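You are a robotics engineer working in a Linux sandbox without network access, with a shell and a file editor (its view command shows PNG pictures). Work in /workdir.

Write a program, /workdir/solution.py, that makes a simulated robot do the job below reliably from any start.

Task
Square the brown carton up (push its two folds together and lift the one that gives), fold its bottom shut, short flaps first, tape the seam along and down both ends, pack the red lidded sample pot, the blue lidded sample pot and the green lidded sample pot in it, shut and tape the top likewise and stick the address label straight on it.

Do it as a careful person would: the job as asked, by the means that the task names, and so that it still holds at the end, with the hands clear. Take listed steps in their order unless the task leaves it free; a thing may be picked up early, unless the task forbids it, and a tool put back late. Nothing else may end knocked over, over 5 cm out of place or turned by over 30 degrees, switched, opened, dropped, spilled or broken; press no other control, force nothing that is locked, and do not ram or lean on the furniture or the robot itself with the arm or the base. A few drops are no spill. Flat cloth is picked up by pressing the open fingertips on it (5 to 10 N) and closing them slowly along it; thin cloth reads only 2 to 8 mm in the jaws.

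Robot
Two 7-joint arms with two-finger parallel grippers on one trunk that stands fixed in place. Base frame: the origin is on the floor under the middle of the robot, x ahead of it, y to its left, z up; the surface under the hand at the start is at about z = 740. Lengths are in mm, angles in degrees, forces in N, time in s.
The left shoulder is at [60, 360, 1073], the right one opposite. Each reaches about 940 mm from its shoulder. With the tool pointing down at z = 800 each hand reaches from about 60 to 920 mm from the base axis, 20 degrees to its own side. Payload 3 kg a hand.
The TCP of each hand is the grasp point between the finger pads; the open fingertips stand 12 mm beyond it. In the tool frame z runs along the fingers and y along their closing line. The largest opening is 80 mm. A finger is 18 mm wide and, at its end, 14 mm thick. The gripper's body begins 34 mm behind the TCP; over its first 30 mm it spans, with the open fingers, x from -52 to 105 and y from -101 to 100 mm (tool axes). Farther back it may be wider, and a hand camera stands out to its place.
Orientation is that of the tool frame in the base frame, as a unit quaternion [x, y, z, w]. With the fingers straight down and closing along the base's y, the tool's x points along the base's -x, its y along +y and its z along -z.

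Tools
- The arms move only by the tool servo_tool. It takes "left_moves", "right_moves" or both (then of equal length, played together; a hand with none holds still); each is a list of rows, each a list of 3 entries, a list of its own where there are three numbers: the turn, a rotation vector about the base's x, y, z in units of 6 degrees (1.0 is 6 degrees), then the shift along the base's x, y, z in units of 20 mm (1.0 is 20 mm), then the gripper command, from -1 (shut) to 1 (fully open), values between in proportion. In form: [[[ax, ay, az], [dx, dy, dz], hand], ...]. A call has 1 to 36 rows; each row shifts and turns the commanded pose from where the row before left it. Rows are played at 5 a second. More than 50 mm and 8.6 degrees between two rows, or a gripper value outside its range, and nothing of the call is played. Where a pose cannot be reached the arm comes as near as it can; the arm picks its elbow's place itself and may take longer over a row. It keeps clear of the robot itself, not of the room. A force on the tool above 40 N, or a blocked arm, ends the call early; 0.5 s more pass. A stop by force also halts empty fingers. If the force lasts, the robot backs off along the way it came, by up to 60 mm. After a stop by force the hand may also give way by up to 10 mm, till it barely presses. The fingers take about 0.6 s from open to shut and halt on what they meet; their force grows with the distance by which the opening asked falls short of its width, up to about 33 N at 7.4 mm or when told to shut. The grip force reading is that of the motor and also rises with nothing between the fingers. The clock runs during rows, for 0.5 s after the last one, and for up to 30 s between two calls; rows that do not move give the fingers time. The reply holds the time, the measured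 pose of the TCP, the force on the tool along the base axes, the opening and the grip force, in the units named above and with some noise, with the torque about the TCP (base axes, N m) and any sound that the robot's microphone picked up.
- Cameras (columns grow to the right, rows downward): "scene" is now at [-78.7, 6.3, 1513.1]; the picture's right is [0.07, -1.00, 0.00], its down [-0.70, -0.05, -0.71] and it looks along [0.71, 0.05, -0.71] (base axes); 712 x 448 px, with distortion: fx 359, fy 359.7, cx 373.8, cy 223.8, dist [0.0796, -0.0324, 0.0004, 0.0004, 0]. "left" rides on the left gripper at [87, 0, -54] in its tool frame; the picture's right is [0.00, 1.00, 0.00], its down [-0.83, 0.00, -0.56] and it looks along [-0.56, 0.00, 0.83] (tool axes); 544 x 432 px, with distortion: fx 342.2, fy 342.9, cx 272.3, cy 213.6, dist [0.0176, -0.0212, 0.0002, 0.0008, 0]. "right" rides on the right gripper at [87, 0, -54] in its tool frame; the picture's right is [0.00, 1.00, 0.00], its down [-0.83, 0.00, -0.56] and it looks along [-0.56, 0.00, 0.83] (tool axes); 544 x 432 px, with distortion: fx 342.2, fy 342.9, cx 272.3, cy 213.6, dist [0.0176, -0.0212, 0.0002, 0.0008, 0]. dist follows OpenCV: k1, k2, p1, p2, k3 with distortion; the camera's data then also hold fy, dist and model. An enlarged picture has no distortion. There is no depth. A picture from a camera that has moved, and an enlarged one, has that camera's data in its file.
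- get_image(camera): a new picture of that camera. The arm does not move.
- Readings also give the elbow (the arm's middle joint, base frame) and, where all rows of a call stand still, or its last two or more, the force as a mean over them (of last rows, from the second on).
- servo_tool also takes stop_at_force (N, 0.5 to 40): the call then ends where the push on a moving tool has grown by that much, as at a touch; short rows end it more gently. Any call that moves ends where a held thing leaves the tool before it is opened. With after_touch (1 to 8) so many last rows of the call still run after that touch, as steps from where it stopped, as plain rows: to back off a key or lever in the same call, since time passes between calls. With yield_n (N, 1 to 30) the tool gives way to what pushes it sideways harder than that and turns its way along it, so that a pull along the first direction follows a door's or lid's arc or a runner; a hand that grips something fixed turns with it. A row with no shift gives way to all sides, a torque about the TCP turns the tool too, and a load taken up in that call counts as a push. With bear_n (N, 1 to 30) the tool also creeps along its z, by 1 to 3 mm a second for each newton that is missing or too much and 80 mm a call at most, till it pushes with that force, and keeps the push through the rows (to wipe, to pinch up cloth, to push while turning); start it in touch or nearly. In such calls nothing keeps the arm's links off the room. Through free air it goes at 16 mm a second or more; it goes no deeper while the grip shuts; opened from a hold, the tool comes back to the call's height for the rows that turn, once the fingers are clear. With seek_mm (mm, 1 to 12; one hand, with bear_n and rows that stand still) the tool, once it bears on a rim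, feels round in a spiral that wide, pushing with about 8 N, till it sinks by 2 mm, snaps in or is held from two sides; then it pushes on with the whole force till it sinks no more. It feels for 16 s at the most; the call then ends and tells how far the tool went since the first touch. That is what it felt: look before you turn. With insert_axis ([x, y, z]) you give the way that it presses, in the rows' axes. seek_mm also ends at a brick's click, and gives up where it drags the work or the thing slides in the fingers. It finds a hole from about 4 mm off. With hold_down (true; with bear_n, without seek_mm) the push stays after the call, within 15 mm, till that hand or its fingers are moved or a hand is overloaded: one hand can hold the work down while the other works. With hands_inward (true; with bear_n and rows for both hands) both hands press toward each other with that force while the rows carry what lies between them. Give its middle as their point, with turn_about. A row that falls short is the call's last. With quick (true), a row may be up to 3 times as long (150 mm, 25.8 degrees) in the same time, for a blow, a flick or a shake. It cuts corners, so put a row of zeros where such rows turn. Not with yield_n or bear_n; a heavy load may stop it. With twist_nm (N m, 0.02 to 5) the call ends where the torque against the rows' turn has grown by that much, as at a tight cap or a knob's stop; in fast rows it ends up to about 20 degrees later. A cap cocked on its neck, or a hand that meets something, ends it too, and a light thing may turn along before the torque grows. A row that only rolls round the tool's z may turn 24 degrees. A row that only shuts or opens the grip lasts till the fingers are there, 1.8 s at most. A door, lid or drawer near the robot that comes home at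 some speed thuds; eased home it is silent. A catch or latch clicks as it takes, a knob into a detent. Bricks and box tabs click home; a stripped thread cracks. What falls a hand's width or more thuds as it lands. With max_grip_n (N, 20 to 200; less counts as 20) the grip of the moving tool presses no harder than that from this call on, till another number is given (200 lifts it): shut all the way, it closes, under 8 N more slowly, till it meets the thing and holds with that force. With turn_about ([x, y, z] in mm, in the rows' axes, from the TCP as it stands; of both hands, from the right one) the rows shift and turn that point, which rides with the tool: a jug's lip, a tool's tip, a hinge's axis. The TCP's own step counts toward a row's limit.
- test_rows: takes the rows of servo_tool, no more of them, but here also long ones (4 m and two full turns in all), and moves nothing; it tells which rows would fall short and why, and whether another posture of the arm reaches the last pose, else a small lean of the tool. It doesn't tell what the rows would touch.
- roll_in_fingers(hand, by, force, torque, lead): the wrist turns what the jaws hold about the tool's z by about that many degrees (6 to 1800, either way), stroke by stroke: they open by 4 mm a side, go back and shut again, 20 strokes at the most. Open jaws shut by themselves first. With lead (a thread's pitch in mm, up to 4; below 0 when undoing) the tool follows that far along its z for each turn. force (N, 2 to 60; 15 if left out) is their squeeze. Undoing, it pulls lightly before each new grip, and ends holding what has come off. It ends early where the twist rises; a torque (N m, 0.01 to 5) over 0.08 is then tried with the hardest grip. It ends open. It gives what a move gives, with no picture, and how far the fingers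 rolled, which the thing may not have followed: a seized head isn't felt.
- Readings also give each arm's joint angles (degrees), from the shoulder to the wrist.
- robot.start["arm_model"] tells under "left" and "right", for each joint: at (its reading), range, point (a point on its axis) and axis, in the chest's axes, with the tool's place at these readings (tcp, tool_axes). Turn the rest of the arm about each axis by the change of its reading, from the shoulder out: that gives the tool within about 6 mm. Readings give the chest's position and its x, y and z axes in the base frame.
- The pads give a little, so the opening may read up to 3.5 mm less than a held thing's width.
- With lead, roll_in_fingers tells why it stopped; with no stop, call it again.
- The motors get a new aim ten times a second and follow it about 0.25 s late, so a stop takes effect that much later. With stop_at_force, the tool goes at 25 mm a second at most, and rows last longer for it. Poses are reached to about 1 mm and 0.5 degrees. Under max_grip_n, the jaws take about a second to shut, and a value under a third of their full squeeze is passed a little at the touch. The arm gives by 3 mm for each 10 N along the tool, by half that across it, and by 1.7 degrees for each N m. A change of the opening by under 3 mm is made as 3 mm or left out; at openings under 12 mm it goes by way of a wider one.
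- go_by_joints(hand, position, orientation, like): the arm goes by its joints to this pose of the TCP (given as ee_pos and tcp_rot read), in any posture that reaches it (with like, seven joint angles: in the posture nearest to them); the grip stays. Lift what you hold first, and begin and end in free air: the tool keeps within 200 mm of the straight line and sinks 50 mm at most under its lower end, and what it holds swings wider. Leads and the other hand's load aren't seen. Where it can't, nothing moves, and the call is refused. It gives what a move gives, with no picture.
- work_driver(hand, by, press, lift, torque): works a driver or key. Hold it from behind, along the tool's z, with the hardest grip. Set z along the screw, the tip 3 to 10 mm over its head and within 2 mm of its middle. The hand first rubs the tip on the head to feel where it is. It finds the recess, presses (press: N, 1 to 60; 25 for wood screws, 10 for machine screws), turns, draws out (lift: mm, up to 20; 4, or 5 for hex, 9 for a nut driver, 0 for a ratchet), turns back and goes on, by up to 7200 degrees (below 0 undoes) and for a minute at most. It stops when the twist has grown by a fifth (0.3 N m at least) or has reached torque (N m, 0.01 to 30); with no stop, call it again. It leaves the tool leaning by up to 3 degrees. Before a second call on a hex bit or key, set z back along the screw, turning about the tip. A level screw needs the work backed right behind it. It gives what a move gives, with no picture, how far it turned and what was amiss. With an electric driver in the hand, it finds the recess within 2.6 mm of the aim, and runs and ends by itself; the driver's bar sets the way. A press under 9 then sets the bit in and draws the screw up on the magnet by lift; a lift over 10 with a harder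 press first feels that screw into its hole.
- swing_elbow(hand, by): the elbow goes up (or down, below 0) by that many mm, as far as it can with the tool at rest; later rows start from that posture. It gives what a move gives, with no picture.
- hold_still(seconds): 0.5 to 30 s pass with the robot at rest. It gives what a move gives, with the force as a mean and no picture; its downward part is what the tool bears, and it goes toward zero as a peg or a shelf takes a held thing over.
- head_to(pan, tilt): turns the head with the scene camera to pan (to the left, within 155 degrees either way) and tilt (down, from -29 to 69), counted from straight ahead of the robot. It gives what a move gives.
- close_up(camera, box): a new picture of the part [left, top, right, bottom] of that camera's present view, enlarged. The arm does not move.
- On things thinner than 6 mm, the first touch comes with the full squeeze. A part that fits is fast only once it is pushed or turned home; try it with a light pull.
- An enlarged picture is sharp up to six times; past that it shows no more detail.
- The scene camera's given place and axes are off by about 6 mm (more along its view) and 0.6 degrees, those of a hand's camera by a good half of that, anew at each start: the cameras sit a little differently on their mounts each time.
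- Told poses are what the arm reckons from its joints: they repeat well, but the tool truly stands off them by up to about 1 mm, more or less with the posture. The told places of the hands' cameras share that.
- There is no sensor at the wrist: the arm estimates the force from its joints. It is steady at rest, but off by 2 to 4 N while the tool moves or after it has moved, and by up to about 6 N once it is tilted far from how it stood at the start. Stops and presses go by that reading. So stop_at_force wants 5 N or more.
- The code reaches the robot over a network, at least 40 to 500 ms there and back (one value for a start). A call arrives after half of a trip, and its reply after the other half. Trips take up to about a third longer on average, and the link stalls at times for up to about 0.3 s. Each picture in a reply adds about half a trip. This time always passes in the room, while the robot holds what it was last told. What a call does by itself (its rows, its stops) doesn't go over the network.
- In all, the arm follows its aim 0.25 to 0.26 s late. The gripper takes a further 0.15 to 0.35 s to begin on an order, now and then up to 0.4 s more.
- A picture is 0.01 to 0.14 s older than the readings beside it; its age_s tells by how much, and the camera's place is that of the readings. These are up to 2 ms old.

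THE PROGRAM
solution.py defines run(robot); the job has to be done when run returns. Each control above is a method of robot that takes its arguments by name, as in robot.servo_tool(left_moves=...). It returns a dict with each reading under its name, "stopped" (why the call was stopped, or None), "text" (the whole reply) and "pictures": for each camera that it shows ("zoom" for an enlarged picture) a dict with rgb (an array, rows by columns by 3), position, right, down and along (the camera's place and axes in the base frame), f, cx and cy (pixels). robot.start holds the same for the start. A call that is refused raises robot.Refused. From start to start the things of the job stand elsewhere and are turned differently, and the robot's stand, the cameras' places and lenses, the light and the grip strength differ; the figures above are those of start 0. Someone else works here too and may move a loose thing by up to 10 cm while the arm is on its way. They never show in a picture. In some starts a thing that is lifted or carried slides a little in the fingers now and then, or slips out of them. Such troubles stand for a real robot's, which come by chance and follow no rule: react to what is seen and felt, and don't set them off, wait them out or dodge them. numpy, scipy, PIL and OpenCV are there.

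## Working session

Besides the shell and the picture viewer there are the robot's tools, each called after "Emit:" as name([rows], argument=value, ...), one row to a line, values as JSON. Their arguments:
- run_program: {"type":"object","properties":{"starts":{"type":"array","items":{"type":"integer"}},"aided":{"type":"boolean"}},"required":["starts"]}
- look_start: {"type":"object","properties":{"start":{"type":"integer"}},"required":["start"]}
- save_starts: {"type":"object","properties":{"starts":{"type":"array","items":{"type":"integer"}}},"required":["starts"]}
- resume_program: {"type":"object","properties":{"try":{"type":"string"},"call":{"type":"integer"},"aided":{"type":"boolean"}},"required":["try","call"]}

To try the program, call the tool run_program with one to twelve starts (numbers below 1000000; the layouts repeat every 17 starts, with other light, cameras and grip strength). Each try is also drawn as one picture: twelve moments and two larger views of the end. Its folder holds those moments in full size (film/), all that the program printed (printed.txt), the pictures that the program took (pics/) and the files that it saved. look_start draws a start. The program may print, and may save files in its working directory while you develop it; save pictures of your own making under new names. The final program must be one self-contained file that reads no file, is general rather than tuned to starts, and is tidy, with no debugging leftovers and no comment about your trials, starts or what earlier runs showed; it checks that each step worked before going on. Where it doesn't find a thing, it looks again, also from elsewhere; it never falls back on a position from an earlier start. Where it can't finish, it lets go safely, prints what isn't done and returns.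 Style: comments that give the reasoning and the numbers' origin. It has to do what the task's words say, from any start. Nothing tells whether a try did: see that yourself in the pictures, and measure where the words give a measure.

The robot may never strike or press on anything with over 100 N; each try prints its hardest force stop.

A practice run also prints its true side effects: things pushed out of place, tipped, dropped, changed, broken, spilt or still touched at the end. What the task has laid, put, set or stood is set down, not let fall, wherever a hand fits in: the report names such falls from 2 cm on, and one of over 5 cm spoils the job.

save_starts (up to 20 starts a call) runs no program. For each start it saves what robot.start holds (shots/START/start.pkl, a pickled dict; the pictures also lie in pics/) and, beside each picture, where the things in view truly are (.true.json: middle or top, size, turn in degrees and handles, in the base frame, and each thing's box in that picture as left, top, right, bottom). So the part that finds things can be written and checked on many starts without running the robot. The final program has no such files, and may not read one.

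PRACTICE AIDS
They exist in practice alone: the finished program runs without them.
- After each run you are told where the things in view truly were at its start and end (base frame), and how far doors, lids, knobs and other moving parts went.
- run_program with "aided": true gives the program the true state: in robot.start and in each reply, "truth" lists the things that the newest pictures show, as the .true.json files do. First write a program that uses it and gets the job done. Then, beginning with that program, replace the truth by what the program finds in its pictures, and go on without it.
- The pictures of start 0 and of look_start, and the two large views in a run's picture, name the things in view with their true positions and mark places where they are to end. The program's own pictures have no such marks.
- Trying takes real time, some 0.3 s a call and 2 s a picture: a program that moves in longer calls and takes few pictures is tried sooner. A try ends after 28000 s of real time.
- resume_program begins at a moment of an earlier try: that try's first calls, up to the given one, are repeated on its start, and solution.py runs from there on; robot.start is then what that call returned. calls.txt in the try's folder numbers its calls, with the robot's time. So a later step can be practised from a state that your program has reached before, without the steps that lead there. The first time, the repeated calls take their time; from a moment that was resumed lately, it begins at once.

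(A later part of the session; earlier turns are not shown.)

Emit:
run_program(starts=[104,105,107,108,109,110,111,112,113,114])

```text
start 104: the program ran to its end; ended at 893 s after 374 calls; force stops 0; side effects: none; picture: runs/139_start104/film.png
truly, at the start (base frame, mm): brown carton middle [674.0, 77.0, 742.0], turned -83.0 degrees; red lidded sample pot middle [582.0, -216.0, 770.0], turned -93.0 degrees; brown carton inside top [624.0, 71.0, 813.0], turned -83.0 degrees; blue lidded sample pot middle [662.0, -220.0, 770.0], turned -93.0 degrees; green lidded sample pot middle [741.0, -224.0, 770.0], turned -93.0 degrees; address label middle [712.0, 337.0, 823.0], turned -101.0 degrees; label feeder middle [745.0, 331.0, 785.0], turned -101.0 degrees; brown carton left bottom flap middle [583.0, 97.0, 748.0], turned to 0.0 degrees (shut 90.0, open 0.0); brown carton left wall middle [670.0, 107.0, 748.0], turned to 2.0 degrees (shut 90.0, open 0.0); label board middle [729.0, 334.0, 744.0], turned -101.0 degrees; brown carton front bottom flap middle [583.0, 66.0, 742.0], turned to 0.0 degrees (shut 90.0, open 0.0); red tape gun middle [694.0, -347.0, 777.0], turned -3.0 degrees; brown carton left top flap middle [757.0, 118.0, 748.0], turned to 0.0 degrees (shut 90.0, open 0.0); sample board middle [703.0, -308.0, 744.0], turned -93.0 degrees; brown carton front top flap middle [764.0, 88.0, 742.0], turned to 0.0 degrees (shut 90.0, open 0.0); brown carton right bottom flap middle [607.0, -102.0, 744.0], turned to -0.0 degrees (shut 90.0, open 0.0)
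truly, at the end (base frame, mm): brown carton middle [658.0, -71.0, 797.0], turned 176.0 degrees; address label middle [661.0, 30.0, 855.0], turned -95.0 degrees; red tape gun middle [687.0, -351.0, 777.0], turned -3.0 degrees; label feeder middle [745.0, 331.0, 785.0], turned -101.0 degrees; sample board middle [702.0, -308.0, 744.0], turned -93.0 degrees; label board middle [730.0, 334.0, 744.0], turned -101.0 degrees; brown carton front top flap middle [661.0, -35.0, 853.0], turned to 90.2 degrees (shut 90.0, open 0.0); brown carton right top flap middle [594.0, 8.0, 849.0], turned to 89.9 degrees (shut 90.0, open 0.0); brown carton back top flap middle [660.0, 37.0, 853.0], turned to 90.2 degrees (shut 90.0, open 0.0); brown carton back wall middle [662.0, 73.0, 797.0], turned to 92.8 degrees (shut 90.0, open 0.0); brown carton left top flap middle [726.0, -5.0, 849.0], turned to 89.9 degrees (shut 90.0, open 0.0); brown carton right wall middle [559.0, 9.0, 797.0], turned to 87.2 degrees (shut 90.0, open 0.0)
truly, parts that move: brown carton left bottom flap turns from 90 (shut) to 0 (open) degrees: 0 at the start, 0 to 172 on the way, 89.7 at the end; brown carton left wall turns from 90 (shut) to 0 (open) degrees: 2 at the start, 2 to 135 on the way, 87.2 at the end; brown carton front bottom flap turns from 90 (shut) to 0 (open) degrees: 0 at the start, -0.4 to 90.4 on the way, 90 at the end; brown carton left top flap turns from 90 (shut) to 0 (open) degrees: 0 at the start, -107.3 to 138.6 on the way, 89.9 at the end; brown carton front top flap turns from 90 (shut) to 0 (open) degrees: 0 at the start, -121.9 to 90.3 on the way, 90.2 at the end; brown carton right bottom flap turns from 90 (shut) to 0 (open) degrees: -0 at the start, -0 to 172 on the way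, 89.7 at the end; brown carton back bottom flap turns from 90 (shut) to 0 (open) degrees: 0 at the start, 0 to 90.4 on the way, 90 at the end; brown carton right wall turns from 90 (shut) to 0 (open) degrees: 2 at the start, 2 to 135 on the way, 87.2 at the end
The tape lies within 1 mm of the seam.
The tape lies within 0 mm of the seam.
The label lies 0 degrees off the line of the carton.
Done.

start 105: the program ran to its end; ended at 936 s after 371 calls; force stops 0; side effects: none; picture: runs/139_start105/film.png
truly, at the start (base frame, mm): brown carton middle [703.0, 80.0, 742.0], turned -97.0 degrees; red lidded sample pot middle [573.0, -248.0, 769.0], turned -90.0 degrees; brown carton inside top [654.0, 86.0, 813.0], turned -97.0 degrees; blue lidded sample pot middle [653.0, -249.0, 769.0], turned -90.0 degrees; green lidded sample pot middle [733.0, -249.0, 769.0], turned -90.0 degrees; address label middle [633.0, 302.0, 823.0], turned -87.0 degrees; brown carton left bottom flap middle [620.0, 121.0, 748.0], turned to 0.0 degrees (shut 90.0, open 0.0); label feeder middle [666.0, 304.0, 785.0], turned -87.0 degrees; brown carton front bottom flap middle [612.0, 92.0, 742.0], turned to 0.0 degrees (shut 90.0, open 0.0); label board middle [650.0, 303.0, 744.0], turned -87.0 degrees; brown carton left wall middle [707.0, 110.0, 748.0], turned to 2.0 degrees (shut 90.0, open 0.0); brown carton back bottom flap middle [594.0, -47.0, 751.0], turned to 0.0 degrees (shut 90.0, open 0.0); brown carton right bottom flap middle [594.0, -78.0, 744.0], turned to -0.0 degrees (shut 90.0, open 0.0); brown carton left top flap middle [794.0, 99.0, 748.0], turned to 0.0 degrees (shut 90.0, open 0.0); brown carton front top flap middle [794.0, 68.0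, 742.0], turned to 0.0 degrees (shut 90.0, open 0.0); brown carton back wall middle [685.0, -59.0, 751.0], turned to 178.0 degrees (shut 90.0, open 0.0)
truly, at the end (base frame, mm): brown carton middle [660.0, -95.0, 797.0], turned 178.0 degrees; address label middle [656.0, 6.0, 855.0], turned -92.0 degrees; label feeder middle [666.0, 304.0, 785.0], turned -87.0 degrees; red tape gun middle [681.0, -372.0, 777.0], turned -1.0 degrees; label board middle [650.0, 303.0, 744.0], turned -87.0 degrees; sample board middle [698.0, -334.0, 744.0], turned -90.0 degrees; brown carton front top flap middle [661.0, -59.0, 853.0], turned to 90.2 degrees (shut 90.0, open 0.0); brown carton right top flap middle [593.0, -20.0, 849.0], turned to 90.0 degrees (shut 90.0, open 0.0); brown carton left top flap middle [725.0, -26.0, 849.0], turned to 90.0 degrees (shut 90.0, open 0.0); brown carton right wall middle [557.0, -20.0, 797.0], turned to 87.3 degrees (shut 90.0, open 0.0); brown carton back top flap middle [657.0, 13.0, 853.0], turned to 90.3 degrees (shut 90.0, open 0.0); brown carton back wall middle [658.0, 49.0, 797.0], turned to 92.7 degrees (shut 90.0, open 0.0)
truly, parts that move: brown carton left bottom flap turns from 90 (shut) to 0 (open) degrees: 0 at the start, 0 to 172 on the way, 89.7 at the end; brown carton front bottom flap turns from 90 (shut) to 0 (open) degrees: 0 at the start, 0 to 90.4 on the way, 90 at the end; brown carton left wall turns from 90 (shut) to 0 (open) degrees: 2 at the start, 2 to 135 on the way, 87.3 at the end; brown carton back bottom flap turns from 90 (shut) to 0 (open) degrees: 0 at the start, 0 to 90.4 on the way, 90 at the end; brown carton right bottom flap turns from 90 (shut) to 0 (open) degrees: -0 at the start, -0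 to 172 on the way, 89.7 at the end; brown carton left top flap turns from 90 (shut) to 0 (open) degrees: 0 at the start, -106.9 to 133.9 on the way, 90 at the end; brown carton front top flap turns from 90 (shut) to 0 (open) degrees: 0 at the start, -124.6 to 90.3 on the way, 90.2 at the end; brown carton back wall turns from 90 (shut) to 0 (open) degrees: 178 at the start, 45 to 178 on the way, 92.7 at the end
The tape lies within 0 mm of the seam.
The tape lies within 1 mm of the seam.
The label lies 0 degrees off the line of the carton.
Done.

start 107: the program ran to its end; ended at 824 s after 373 calls; force stops 0; side effects: none; picture: runs/139_start107/film.png
truly, at the start (base frame, mm): brown carton middle [716.0, 56.0, 742.0], turned -89.0 degrees; red lidded sample pot middle [574.0, -235.0, 770.0], turned -88.0 degrees; brown carton inside top [667.0, 55.0, 813.0], turned -89.0 degrees; blue lidded sample pot middle [653.0, -232.0, 770.0], turned -88.0 degrees; green lidded sample pot middle [733.0, -229.0, 770.0], turned -88.0 degrees; address label middle [649.0, 270.0, 823.0], turned -73.0 degrees; label feeder middle [681.0, 279.0, 785.0], turned -73.0 degrees; brown carton left bottom flap middle [629.0, 84.0, 748.0], turned to 0.0 degrees (shut 90.0, open 0.0); label board middle [665.0, 275.0, 744.0], turned -73.0 degrees; brown carton front bottom flap middle [625.0, 54.0, 742.0], turned to 0.0 degrees (shut 90.0, open 0.0); red tape gun middle [696.0, -355.0, 777.0], turned 2.0 degrees; sample board middle [702.0, -315.0, 744.0], turned -88.0 degrees; brown carton left wall middle [716.0, 86.0, 748.0], turned to 2.0 degrees (shut 90.0, open 0.0); brown carton right bottom flap middle [631.0, -116.0, 744.0], turned to -0.0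 degrees (shut 90.0, open 0.0); brown carton back bottom flap middle [627.0, -86.0, 751.0], turned to 0.0 degrees (shut 90.0, open 0.0); brown carton left top flap middle [804.0, 87.0, 748.0], turned to 0.0 degrees (shut 90.0, open 0.0)
truly, at the end (base frame, mm): brown carton middle [659.0, -83.0, 797.0], turned 176.0 degrees; address label middle [658.0, 19.0, 855.0], turned -94.0 degrees; label feeder middle [681.0, 279.0, 785.0], turned -73.0 degrees; red tape gun middle [687.0, -353.0, 777.0], turned 1.0 degrees; sample board middle [702.0, -316.0, 744.0], turned -88.0 degrees; label board middle [665.0, 275.0, 744.0], turned -73.0 degrees; brown carton front top flap middle [661.0, -48.0, 853.0], turned to 90.2 degrees (shut 90.0, open 0.0); brown carton right top flap middle [594.0, -6.0, 849.0], turned to 89.9 degrees (shut 90.0, open 0.0); brown carton left top flap middle [726.0, -17.0, 849.0], turned to 89.9 degrees (shut 90.0, open 0.0); brown carton right wall middle [559.0, -5.0, 797.0], turned to 87.2 degrees (shut 90.0, open 0.0); brown carton back top flap middle [659.0, 25.0, 853.0], turned to 90.3 degrees (shut 90.0, open 0.0); brown carton back wall middle [662.0, 60.0, 797.0], turned to 92.8 degrees (shut 90.0, open 0.0)
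truly, parts that move: brown carton left bottom flap turns from 90 (shut) to 0 (open) degrees: 0 at the start, 0 to 172 on the way, 89.7 at the end; brown carton front bottom flap turns from 90 (shut) to 0 (open) degrees: 0 at the start, -0.2 to 90.4 on the way, 90 at the end; brown carton left wall turns from 90 (shut) to 0 (open) degrees: 2 at the start, 2 to 135 on the way, 87.2 at the end; brown carton right bottom flap turns from 90 (shut) to 0 (open) degrees: -0 at the start, -0 to 172 on the way, 89.7 at the end; brown carton back bottom flap turns from 90 (shut) to 0 (open) degrees: 0 at the start, 0 to 90.4 on the way, 90 at the end; brown carton left top flap turns from 90 (shut) to 0 (open) degrees: 0 at the start, -106 to 135.3 on the way, 89.9 at the end; brown carton right wall turns from 90 (shut) to 0 (open) degrees: 2 at the start, 2 to 135 on the way, 87.2 at the end; brown carton back wall turns from 90 (shut) to 0 (open) degrees: 178 at the start, 45 to 178 on the way, 92.8 at the end
The tape lies within 1 mm of the seam.
The tape lies within 0 mm of the seam.
The label lies 0 degrees off the line of the carton.
Done.

start 108: the program ran to its end; ended at 1010 s after 380 calls; force stops 0; side effects: none; picture: runs/139_start108/film.png
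truly, at the start (base frame, mm): brown carton middle [690.0, 52.0, 742.0], turned -93.0 degrees; red lidded sample pot middle [574.0, -245.0, 770.0], turned -87.0 degrees; brown carton inside top [641.0, 54.0, 813.0], turned -93.0 degrees; blue lidded sample pot middle [654.0, -240.0, 770.0], turned -87.0 degrees; green lidded sample pot middle [734.0, -236.0, 770.0], turned -87.0 degrees; address label middle [723.0, 316.0, 823.0], turned -128.0 degrees; label feeder middle [749.0, 296.0, 785.0], turned -128.0 degrees; brown carton left bottom flap middle [605.0, 86.0, 748.0], turned to 0.0 degrees (shut 90.0, open 0.0); label board middle [737.0, 306.0, 744.0], turned -128.0 degrees; brown carton left wall middle [692.0, 82.0, 748.0], turned to 2.0 degrees (shut 90.0, open 0.0); brown carton front bottom flap middle [599.0, 56.0, 742.0], turned to 0.0 degrees (shut 90.0, open 0.0); brown carton left top flap middle [779.0, 78.0, 748.0], turned to 0.0 degrees (shut 90.0, open 0.0); red tape gun middle [699.0, -362.0, 777.0], turned 3.0 degrees; brown carton front top flap middle [782.0, 48.0, 742.0], turned to 0.0 degrees (shut 90.0, open 0.0); sample board middle [704.0, -322.0, 744.0], turned -87.0 degrees; brown carton right bottom flap middle [595.0, -114.0, 744.0], turned to -0.0 degrees (shut 90.0, open 0.0)
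truly, at the end (base frame, mm): brown carton middle [660.0, -93.0, 797.0], turned 178.0 degrees; address label middle [658.0, 7.0, 855.0], turned -92.0 degrees; red tape gun middle [696.0, -360.0, 777.0], turned 3.0 degrees; label feeder middle [750.0, 295.0, 785.0], turned -128.0 degrees; sample board middle [705.0, -322.0, 744.0], turned -87.0 degrees; brown carton front top flap middle [661.0, -57.0, 853.0], turned to 90.2 degrees (shut 90.0, open 0.0); label board middle [738.0, 305.0, 744.0], turned -128.0 degrees; brown carton right top flap middle [593.0, -17.0, 849.0], turned to 89.9 degrees (shut 90.0, open 0.0); brown carton left top flap middle [725.0, -25.0, 849.0], turned to 89.9 degrees (shut 90.0, open 0.0); brown carton right wall middle [557.0, -17.0, 797.0], turned to 87.2 degrees (shut 90.0, open 0.0); brown carton back top flap middle [657.0, 15.0, 853.0], turned to 90.2 degrees (shut 90.0, open 0.0); brown carton back wall middle [658.0, 51.0, 797.0], turned to 92.8 degrees (shut 90.0, open 0.0)
truly, parts that move: brown carton left bottom flap turns from 90 (shut) to 0 (open) degrees: 0 at the start, 0 to 172 on the way, 89.7 at the end; brown carton left wall turns from 90 (shut) to 0 (open) degrees: 2 at the start, 2 to 135 on the way, 87.2 at the end; brown carton front bottom flap turns from 90 (shut) to 0 (open) degrees: 0 at the start, -0.3 to 90.4 on the way, 90 at the end; brown carton left top flap turns from 90 (shut) to 0 (open) degrees: 0 at the start, -110.5 to 136.6 on the way, 89.9 at the end; brown carton front top flap turns from 90 (shut) to 0 (open) degrees: 0 at the start, -122.1 to 90.3 on the way, 90.2 at the end; brown carton right bottom flap turns from 90 (shut) to 0 (open) degrees: -0 at the start, -0 to 172 on the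 way, 89.7 at the end; brown carton back bottom flap turns from 90 (shut) to 0 (open) degrees: 0 at the start, 0 to 90.4 on the way, 90 at the end; brown carton right wall turns from 90 (shut) to 0 (open) degrees: 2 at the start, 2 to 135 on the way, 87.2 at the end
The tape lies within 0 mm of the seam.
The tape lies within 1 mm of the seam.
The label lies 0 degrees off the line of the carton.
Done.

start 109: the program ran to its end; ended at 915 s after 377 calls; force stops 0; side effects: none; picture: runs/139_start109/film.png
truly, at the start (base frame, mm): brown carton middle [726.0, 122.0, 742.0], turned -110.0 degrees; red lidded sample pot middle [592.0, -167.0, 770.0], turned -96.0 degrees; brown carton inside top [680.0, 138.0, 813.0], turned -110.0 degrees; blue lidded sample pot middle [672.0, -175.0, 770.0], turned -96.0 degrees; green lidded sample pot middle [751.0, -182.0, 770.0], turned -96.0 degrees; address label middle [698.0, 365.0, 823.0], turned -72.0 degrees; red tape gun middle [698.0, -302.0, 777.0], turned -5.0 degrees; sample board middle [708.0, -263.0, 744.0], turned -96.0 degrees; brown carton right wall middle [669.0, -39.0, 744.0], turned to 2.0 degrees (shut 90.0, open 0.0); brown carton right bottom flap middle [587.0, -9.0, 744.0], turned to -0.0 degrees (shut 90.0, open 0.0); brown carton back wall middle [680.0, -10.0, 751.0], turned to 178.0 degrees (shut 90.0, open 0.0); brown carton right top flap middle [752.0, -68.0, 744.0], turned to -0.0 degrees (shut 90.0, open 0.0); brown carton back bottom flap middle [593.0, 21.0, 751.0], turned to 0.0 degrees (shut 90.0, open 0.0); brown carton back top flap middle [766.0, -40.0, 751.0], turned to 0.0 degrees (shut 90.0, open 0.0); brown carton left bottom flap middle [654.0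, 180.0, 748.0], turned to 0.0 degrees (shut 90.0, open 0.0); brown carton front bottom flap middle [640.0, 152.0, 742.0], turned to 0.0 degrees (shut 90.0, open 0.0)
truly, at the end (base frame, mm): brown carton middle [651.0, -14.0, 797.0], turned 170.0 degrees; address label middle [662.0, 89.0, 855.0], turned -100.0 degrees; label feeder middle [730.0, 375.0, 785.0], turned -72.0 degrees; red tape gun middle [700.0, -307.0, 777.0], turned -6.0 degrees; label board middle [714.0, 370.0, 744.0], turned -72.0 degrees; sample board middle [708.0, -264.0, 745.0], turned -96.0 degrees; brown carton back top flap middle [663.0, 94.0, 853.0], turned to 90.2 degrees (shut 90.0, open 0.0); brown carton right top flap middle [595.0, 70.0, 849.0], turned to 89.9 degrees (shut 90.0, open 0.0); brown carton back wall middle [669.0, 129.0, 797.0], turned to 92.8 degrees (shut 90.0, open 0.0); brown carton right wall middle [559.0, 75.0, 797.0], turned to 87.2 degrees (shut 90.0, open 0.0); brown carton front top flap middle [657.0, 21.0, 853.0], turned to 90.2 degrees (shut 90.0, open 0.0); brown carton left top flap middle [725.0, 45.0, 849.0], turned to 89.9 degrees (shut 90.0, open 0.0)
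truly, parts that move: brown carton right wall turns from 90 (shut) to 0 (open) degrees: 2 at the start, 2 to 135 on the way, 87.2 at the end; brown carton right bottom flap turns from 90 (shut) to 0 (open) degrees: -0 at the start, -0 to 172 on the way, 89.7 at the end; brown carton back wall turns from 90 (shut) to 0 (open) degrees: 178 at the start, 45 to 178 on the way, 92.8 at the end; brown carton right top flap turns from 90 (shut) to 0 (open) degrees: -0 at the start, -110.1 to 138.1 on the way, 89.9 at the end; brown carton back bottom flap turns from 90 (shut) to 0 (open) degrees: 0 at the start, 0 to 90.4 on the way, 90 at the end; brown carton back top flap turns from 90 (shut) to 0 (open) degrees: 0 at the start, -123.8 to 90.4 on the way, 90.2 at the end; brown carton left bottom flap turns from 90 (shut) to 0 (open) degrees: 0 at the start, 0 to 172 on the way, 89.7 at the end; brown carton front bottom flap turns from 90 (shut) to 0 (open) degrees: 0 at the start, -0.4 to 90.4 on the way, 90 at the end
The tape lies within 1 mm of the seam.
The tape lies within 0 mm of the seam.
The label lies 0 degrees off the line of the carton.
Done.

start 110: the program ran to its end; ended at 91 s after 46 calls; force stops 0; side effects: none; picture: runs/139_start110/film.png
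truly, at the start (base frame, mm): brown carton middle [674.0, 63.0, 742.0], turned -93.0 degrees; red lidded sample pot middle [583.0, -229.0, 770.0], turned -91.0 degrees; brown carton inside top [625.0, 65.0, 813.0], turned -93.0 degrees; blue lidded sample pot middle [663.0, -230.0, 770.0], turned -91.0 degrees; green lidded sample pot middle [743.0, -231.0, 770.0], turned -91.0 degrees; address label middle [691.0, 291.0, 823.0], turned -55.0 degrees; brown carton left bottom flap middle [588.0, 97.0, 748.0], turned to 0.0 degrees (shut 90.0, open 0.0); label feeder middle [718.0, 310.0, 785.0], turned -55.0 degrees; brown carton front bottom flap middle [583.0, 67.0, 742.0], turned to 0.0 degrees (shut 90.0, open 0.0); brown carton left wall middle [676.0, 93.0, 748.0], turned to 2.0 degrees (shut 90.0, open 0.0); label board middle [705.0, 300.0, 744.0], turned -55.0 degrees; brown carton left top flap middle [763.0, 89.0, 748.0], turned to 0.0 degrees (shut 90.0, open 0.0); brown carton front top flap middle [766.0, 59.0, 742.0], turned to 0.0 degrees (shut 90.0, open 0.0); brown carton back bottom flap middle [577.0, -73.0, 751.0], turned to 0.0 degrees (shut 90.0, open 0.0); brown carton back wall middle [668.0, -77.0, 751.0], turned to 178.0 degrees (shut 90.0, open 0.0); brown carton back top flap middle [759.0, -81.0, 751.0], turned to 0.0 degrees (shut 90.0, open 0.0)
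truly, at the end (base frame, mm): brown carton middle [675.0, 63.0, 742.0], turned -93.0 degrees; red lidded sample pot middle [583.0, -229.0, 770.0], turned -91.0 degrees; brown carton inside top [626.0, 65.0, 813.0], turned -93.0 degrees; blue lidded sample pot middle [663.0, -230.0, 770.0], turned -91.0 degrees; green lidded sample pot middle [743.0, -231.0, 770.0], turned -91.0 degrees; address label middle [691.0, 291.0, 823.0], turned -55.0 degrees; label feeder middle [718.0, 310.0, 785.0], turned -55.0 degrees; red tape gun middle [700.0, -355.0, 777.0], turned -1.0 degrees; sample board middle [707.0, -316.0, 744.0], turned -91.0 degrees; label board middle [705.0, 300.0, 744.0], turned -55.0 degrees; brown carton right bottom flap middle [580.0, -103.0, 744.0], turned to 0.0 degrees (shut 90.0, open 0.0); brown carton right wall middle [667.0, -107.0, 744.0], turned to 2.0 degrees (shut 90.0, open 0.0); brown carton back bottom flap middle [577.0, -72.0, 751.0], turned to 0.0 degrees (shut 90.0, open 0.0); brown carton back wall middle [668.0, -77.0, 751.0], turned to 178.0 degrees (shut 90.0, open 0.0); brown carton left bottom flap middle [590.0, 97.0, 748.0], turned to 0.0 degrees (shut 90.0, open 0.0); brown carton right top flap middle [754.0, -111.0, 744.0], turned to 0.0 degrees (shut 90.0, open 0.0)
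truly, parts that move: brown carton left bottom flap turns from 90 (shut) to 0 (open) degrees: 0 at the start, 0 to 0 on the way, 0 at the end; brown carton front bottom flap turns from 90 (shut) to 0 (open) degrees: 0 at the start, 0 to 0.1 on the way, 0.1 at the end; brown carton left wall turns from 90 (shut) to 0 (open) degrees: 2 at the start, 2 to 2 on the way, 2 at the end; brown carton left top flap turns from 90 (shut) to 0 (open) degrees: 0 at the start, 0 to 0 on the way, 0 at the end; brown carton front top flap turns from 90 (shut) to 0 (open) degrees: 0 at the start, 0 to 0.1 on the way, 0.1 at the end; brown carton back bottom flap turns from 90 (shut) to 0 (open) degrees: 0 at the start, 0 to 0 on the way, 0 at the end; brown carton back wall turns from 90 (shut) to 0 (open) degrees: 178 at the start, 178 to 178 on the way, 178 at the end; brown carton back top flap turns from 90 (shut) to 0 (open) degrees: 0 at the start, 0 to 0 on the way, 0 at the end
Trying again: the carton was moved.
Trying again: the carton was moved.
Stopped, as the carton was moved. Not done: square the carton; stand the carton bottom up; fold the short bottom flaps; turn the seam toward the robot; shut and tape the bottom; put the tape gun by; turn the carton over; open the top flaps; pack the pots; fold the short top flaps; shut and tape the top; lay the label on; press the label down; push the carton back from the edge; leave the tape gun in its place.

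start 111: the program ran to its end; ended at 955 s after 382 calls; force stops 0; side effects: none; picture: runs/139_start111/film.png
truly, at the start (base frame, mm): brown carton middle [698.0, 63.0, 742.0], turned -86.0 degrees; red lidded sample pot middle [574.0, -222.0, 770.0], turned -86.0 degrees; brown carton inside top [648.0, 60.0, 813.0], turned -86.0 degrees; blue lidded sample pot middle [653.0, -217.0, 770.0], turned -86.0 degrees; green lidded sample pot middle [733.0, -212.0, 770.0], turned -86.0 degrees; address label middle [684.0, 302.0, 823.0], turned -88.0 degrees; red tape gun middle [700.0, -339.0, 777.0], turned 4.0 degrees; brown carton left bottom flap middle [608.0, 88.0, 748.0], turned to 0.0 degrees (shut 90.0, open 0.0); sample board middle [704.0, -299.0, 744.0], turned -86.0 degrees; brown carton front bottom flap middle [606.0, 58.0, 742.0], turned to 0.0 degrees (shut 90.0, open 0.0); label feeder middle [717.0, 303.0, 785.0], turned -88.0 degrees; brown carton right bottom flap middle [621.0, -112.0, 744.0], turned to -0.0 degrees (shut 90.0, open 0.0); brown carton back bottom flap middle [615.0, -82.0, 751.0], turned to 0.0 degrees (shut 90.0, open 0.0); brown carton left wall middle [696.0, 93.0, 748.0], turned to 2.0 degrees (shut 90.0, open 0.0); label board middle [701.0, 303.0, 744.0], turned -88.0 degrees; brown carton right wall middle [708.0, -107.0, 744.0], turned to 2.0 degrees (shut 90.0, open 0.0)
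truly, at the end (base frame, mm): brown carton middle [656.0, -70.0, 797.0], turned 176.0 degrees; address label middle [657.0, 35.0, 855.0], turned -95.0 degrees; red tape gun middle [695.0, -342.0, 778.0], turned 3.0 degrees; label feeder middle [718.0, 303.0, 785.0], turned -88.0 degrees; sample board middle [704.0, -300.0, 745.0], turned -87.0 degrees; label board middle [702.0, 303.0, 744.0], turned -88.0 degrees; brown carton front top flap middle [659.0, -34.0, 853.0], turned to 90.2 degrees (shut 90.0, open 0.0); brown carton right top flap middle [592.0, 8.0, 849.0], turned to 89.9 degrees (shut 90.0, open 0.0); brown carton back top flap middle [657.0, 39.0, 853.0], turned to 90.2 degrees (shut 90.0, open 0.0); brown carton back wall middle [660.0, 74.0, 797.0], turned to 92.8 degrees (shut 90.0, open 0.0); brown carton left top flap middle [724.0, -4.0, 849.0], turned to 89.9 degrees (shut 90.0, open 0.0); brown carton right wall middle [556.0, 9.0, 797.0], turned to 87.2 degrees (shut 90.0, open 0.0)
truly, parts that move: brown carton left bottom flap turns from 90 (shut) to 0 (open) degrees: 0 at the start, 0 to 172 on the way, 89.7 at the end; brown carton front bottom flap turns from 90 (shut) to 0 (open) degrees: 0 at the start, -0.1 to 90.4 on the way, 90 at the end; brown carton right bottom flap turns from 90 (shut) to 0 (open) degrees: -0 at the start, -0 to 172 on the way, 89.7 at the end; brown carton back bottom flap turns from 90 (shut) to 0 (open) degrees: 0 at the start, 0 to 90.4 on the way, 90 at the end; brown carton left wall turns from 90 (shut) to 0 (open) degrees: 2 at the start, 2 to 135 on the way, 87.2 at the end; brown carton right wall turns from 90 (shut) to 0 (open) degrees: 2 at the start, 2 to 135 on the way, 87.2 at the end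; brown carton back wall turns from 90 (shut) to 0 (open) degrees: 178 at the start, 45 to 178 on the way, 92.8 at the end; brown carton left top flap turns from 90 (shut) to 0 (open) degrees: 0 at the start, -106.3 to 133 on the way, 89.9 at the end
The tape lies within 1 mm of the seam.
The tape lies within 0 mm of the seam.
The label lies 0 degrees off the line of the carton.
Done.

start 112: the program ran to its end; ended at 983 s after 375 calls; force stops 0; side effects: none; picture: runs/139_start112/film.png
truly, at the start (base frame, mm): brown carton middle [675.0, 57.0, 742.0], turned -92.0 degrees; red lidded sample pot middle [587.0, -212.0, 770.0], turned -92.0 degrees; brown carton inside top [626.0, 59.0, 813.0], turned -92.0 degrees; blue lidded sample pot middle [667.0, -215.0, 770.0], turned -92.0 degrees; green lidded sample pot middle [746.0, -218.0, 770.0], turned -92.0 degrees; address label middle [757.0, 294.0, 823.0], turned -97.0 degrees; brown carton left bottom flap middle [589.0, 90.0, 748.0], turned to 0.0 degrees (shut 90.0, open 0.0); brown carton front bottom flap middle [584.0, 60.0, 742.0], turned to 0.0 degrees (shut 90.0, open 0.0); brown carton right bottom flap middle [583.0, -110.0, 744.0], turned to -0.0 degrees (shut 90.0, open 0.0); brown carton left wall middle [676.0, 87.0, 748.0], turned to 2.0 degrees (shut 90.0, open 0.0); brown carton back bottom flap middle [580.0, -80.0, 751.0], turned to 0.0 degrees (shut 90.0, open 0.0); red tape gun middle [700.0, -341.0, 777.0], turned -2.0 degrees; sample board middle [708.0, -302.0, 744.0], turned -92.0 degrees; brown carton right wall middle [671.0, -113.0, 744.0], turned to 2.0 degrees (shut 90.0, open 0.0); brown carton back wall middle [672.0, -83.0, 751.0], turned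 to 178.0 degrees (shut 90.0, open 0.0); label feeder middle [790.0, 290.0, 785.0], turned -97.0 degrees
truly, at the end (base frame, mm): brown carton middle [659.0, -61.0, 797.0], turned 176.0 degrees; address label middle [660.0, 42.0, 855.0], turned -94.0 degrees; red tape gun middle [692.0, -337.0, 777.0], turned -2.0 degrees; sample board middle [708.0, -303.0, 744.0], turned -93.0 degrees; label feeder middle [791.0, 289.0, 785.0], turned -97.0 degrees; brown carton front top flap middle [662.0, -26.0, 853.0], turned to 90.2 degrees (shut 90.0, open 0.0); label board middle [776.0, 291.0, 744.0], turned -97.0 degrees; brown carton back top flap middle [660.0, 47.0, 853.0], turned to 90.2 degrees (shut 90.0, open 0.0); brown carton right top flap middle [595.0, 17.0, 849.0], turned to 89.9 degrees (shut 90.0, open 0.0); brown carton back wall middle [663.0, 83.0, 797.0], turned to 92.8 degrees (shut 90.0, open 0.0); brown carton left top flap middle [727.0, 5.0, 849.0], turned to 89.9 degrees (shut 90.0, open 0.0); brown carton right wall middle [559.0, 18.0, 797.0], turned to 87.2 degrees (shut 90.0, open 0.0)
truly, parts that move: brown carton left bottom flap turns from 90 (shut) to 0 (open) degrees: 0 at the start, 0 to 172 on the way, 89.7 at the end; brown carton front bottom flap turns from 90 (shut) to 0 (open) degrees: 0 at the start, -0.2 to 90.4 on the way, 90 at the end; brown carton right bottom flap turns from 90 (shut) to 0 (open) degrees: -0 at the start, -0 to 172 on the way, 89.7 at the end; brown carton left wall turns from 90 (shut) to 0 (open) degrees: 2 at the start, 2 to 135 on the way, 87.2 at the end; brown carton back bottom flap turns from 90 (shut) to 0 (open) degrees: 0 at the start, 0 to 90.4 on the way, 90 at the end; brown carton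 right wall turns from 90 (shut) to 0 (open) degrees: 2 at the start, 2 to 135 on the way, 87.2 at the end; brown carton back wall turns from 90 (shut) to 0 (open) degrees: 178 at the start, 45 to 178 on the way, 92.8 at the end; brown carton right top flap turns from 90 (shut) to 0 (open) degrees: -0 at the start, -110.8 to 139.3 on the way, 89.9 at the end
The tape lies within 0 mm of the seam.
The tape lies within 0 mm of the seam.
The label lies 0 degrees off the line of the carton.
Done.

start 113: the program ran to its end; ended at 823 s after 373 calls; force stops 0; side effects: none; picture: runs/139_start113/film.png
truly, at the start (base frame, mm): brown carton middle [705.0, 62.0, 742.0], turned -96.0 degrees; red lidded sample pot middle [589.0, -216.0, 770.0], turned -93.0 degrees; brown carton inside top [656.0, 66.0, 813.0], turned -96.0 degrees; blue lidded sample pot middle [669.0, -221.0, 770.0], turned -93.0 degrees; green lidded sample pot middle [749.0, -225.0, 770.0], turned -93.0 degrees; address label middle [675.0, 279.0, 823.0], turned -78.0 degrees; label feeder middle [707.0, 286.0, 785.0], turned -78.0 degrees; label board middle [691.0, 282.0, 744.0], turned -78.0 degrees; brown carton left bottom flap middle [621.0, 100.0, 748.0], turned to 0.0 degrees (shut 90.0, open 0.0); brown carton front bottom flap middle [614.0, 70.0, 742.0], turned to 0.0 degrees (shut 90.0, open 0.0); brown carton left wall middle [708.0, 92.0, 748.0], turned to 2.0 degrees (shut 90.0, open 0.0); brown carton right bottom flap middle [602.0, -99.0, 744.0], turned to -0.0 degrees (shut 90.0, open 0.0); brown carton back bottom flap middle [601.0, -69.0, 751.0], turned to 0.0 degrees (shut 90.0, open 0.0); brown carton left top flap middle [795.0, 83.0,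 748.0], turned to 0.0 degrees (shut 90.0, open 0.0); red tape gun middle [700.0, -347.0, 777.0], turned -3.0 degrees; brown carton front top flap middle [796.0, 53.0, 742.0], turned to 0.0 degrees (shut 90.0, open 0.0)
truly, at the end (base frame, mm): brown carton middle [657.0, -66.0, 797.0], turned 176.0 degrees; address label middle [661.0, 34.0, 855.0], turned -94.0 degrees; red tape gun middle [696.0, -350.0, 777.0], turned -4.0 degrees; label feeder middle [710.0, 286.0, 785.0], turned -78.0 degrees; sample board middle [709.0, -308.0, 744.0], turned -93.0 degrees; label board middle [694.0, 283.0, 744.0], turned -78.0 degrees; brown carton front top flap middle [660.0, -30.0, 853.0], turned to 90.2 degrees (shut 90.0, open 0.0); brown carton right top flap middle [593.0, 12.0, 849.0], turned to 90.0 degrees (shut 90.0, open 0.0); brown carton back top flap middle [658.0, 42.0, 853.0], turned to 90.3 degrees (shut 90.0, open 0.0); brown carton back wall middle [661.0, 78.0, 797.0], turned to 92.8 degrees (shut 90.0, open 0.0); brown carton left top flap middle [725.0, -1.0, 849.0], turned to 90.0 degrees (shut 90.0, open 0.0); brown carton right wall middle [557.0, 14.0, 797.0], turned to 87.2 degrees (shut 90.0, open 0.0)
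truly, parts that move: brown carton left bottom flap turns from 90 (shut) to 0 (open) degrees: 0 at the start, 0 to 172 on the way, 89.7 at the end; brown carton front bottom flap turns from 90 (shut) to 0 (open) degrees: 0 at the start, -0.2 to 90.3 on the way, 90 at the end; brown carton left wall turns from 90 (shut) to 0 (open) degrees: 2 at the start, 2 to 135 on the way, 87.2 at the end; brown carton right bottom flap turns from 90 (shut) to 0 (open) degrees: -0 at the start, -0 to 172 on the way, 89.7 at the end; brown carton back bottom flap turns from 90 (shut) to 0 (open) degrees: 0 at the start, 0 to 90.4 on the way, 90 at the end; brown carton left top flap turns from 90 (shut) to 0 (open) degrees: 0 at the start, -106.6 to 137.7 on the way, 90 at the end; brown carton front top flap turns from 90 (shut) to 0 (open) degrees: 0 at the start, -123.4 to 90.3 on the way, 90.2 at the end; brown carton right wall turns from 90 (shut) to 0 (open) degrees: 2 at the start, 2 to 135 on the way, 87.2 at the end
The tape lies within 1 mm of the seam.
The tape lies within 1 mm of the seam.
The label lies 0 degrees off the line of the carton.
Done.

start 114: the program ran to its end; ended at 872 s after 373 calls; force stops 0; side effects: none; picture: runs/139_start114/film.png
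truly, at the start (base frame, mm): brown carton middle [693.0, 78.0, 742.0], turned -85.0 degrees; red lidded sample pot middle [580.0, -227.0, 770.0], turned -88.0 degrees; brown carton inside top [643.0, 73.0, 813.0], turned -85.0 degrees; blue lidded sample pot middle [660.0, -224.0, 770.0], turned -88.0 degrees; green lidded sample pot middle [739.0, -222.0, 770.0], turned -88.0 degrees; address label middle [728.0, 318.0, 823.0], turned -111.0 degrees; red tape gun middle [701.0, -348.0, 777.0], turned 2.0 degrees; sample board middle [708.0, -308.0, 744.0], turned -88.0 degrees; brown carton right bottom flap middle [621.0, -99.0, 744.0], turned to -0.0 degrees (shut 90.0, open 0.0); label feeder middle [758.0, 306.0, 785.0], turned -111.0 degrees; brown carton left bottom flap middle [603.0, 100.0, 748.0], turned to 0.0 degrees (shut 90.0, open 0.0); brown carton back bottom flap middle [614.0, -70.0, 751.0], turned to 0.0 degrees (shut 90.0, open 0.0); brown carton front bottom flap middle [602.0, 70.0, 742.0], turned to 0.0 degrees (shut 90.0, open 0.0); brown carton left wall middle [690.0, 108.0, 748.0], turned to 2.0 degrees (shut 90.0, open 0.0); label board middle [743.0, 312.0, 744.0], turned -111.0 degrees; brown carton right wall middle [708.0, -92.0, 744.0], turned to 2.0 degrees (shut 90.0, open 0.0)
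truly, at the end (base frame, mm): brown carton middle [658.0, -77.0, 797.0], turned 176.0 degrees; address label middle [654.0, 26.0, 855.0], turned -94.0 degrees; red tape gun middle [702.0, -346.0, 777.0], turned 2.0 degrees; label feeder middle [759.0, 306.0, 785.0], turned -111.0 degrees; sample board middle [708.0, -308.0, 744.0], turned -88.0 degrees; brown carton front top flap middle [660.0, -41.0, 853.0], turned to 90.2 degrees (shut 90.0, open 0.0); label board middle [744.0, 312.0, 744.0], turned -111.0 degrees; brown carton right top flap middle [593.0, 1.0, 849.0], turned to 89.9 degrees (shut 90.0, open 0.0); brown carton left top flap middle [725.0, -11.0, 849.0], turned to 89.9 degrees (shut 90.0, open 0.0); brown carton back top flap middle [658.0, 31.0, 853.0], turned to 90.2 degrees (shut 90.0, open 0.0); brown carton back wall middle [661.0, 67.0, 797.0], turned to 92.7 degrees (shut 90.0, open 0.0); brown carton right wall middle [558.0, 2.0, 797.0], turned to 87.3 degrees (shut 90.0, open 0.0)
truly, parts that move: brown carton right bottom flap turns from 90 (shut) to 0 (open) degrees: -0 at the start, -0 to 172 on the way, 89.7 at the end; brown carton left bottom flap turns from 90 (shut) to 0 (open) degrees: 0 at the start, 0 to 172 on the way, 89.7 at the end; brown carton back bottom flap turns from 90 (shut) to 0 (open) degrees: 0 at the start, 0 to 90.4 on the way, 90 at the end; brown carton front bottom flap turns from 90 (shut) to 0 (open) degrees: 0 at the start, -0.2 to 90.4 on the way, 90 at the end; brown carton left wall turns from 90 (shut) to 0 (open) degrees: 2 at the start, 2 to 135 on the way, 87.3 at the end; brown carton right wall turns from 90 (shut) to 0 (open) degrees: 2 at the start, 2 to 135 on the way, 87.3 at the end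; brown carton back wall turns from 90 (shut) to 0 (open) degrees: 178 at the start, 45 to 178 on the way, 92.7 at the end; brown carton left top flap turns from 90 (shut) to 0 (open) degrees: 0 at the start, -109.3 to 138 on the way, 89.9 at the end
The tape lies within 1 mm of the seam.
The tape lies within 1 mm of the seam.
The label lies 0 degrees off the line of the carton.
Done.
```

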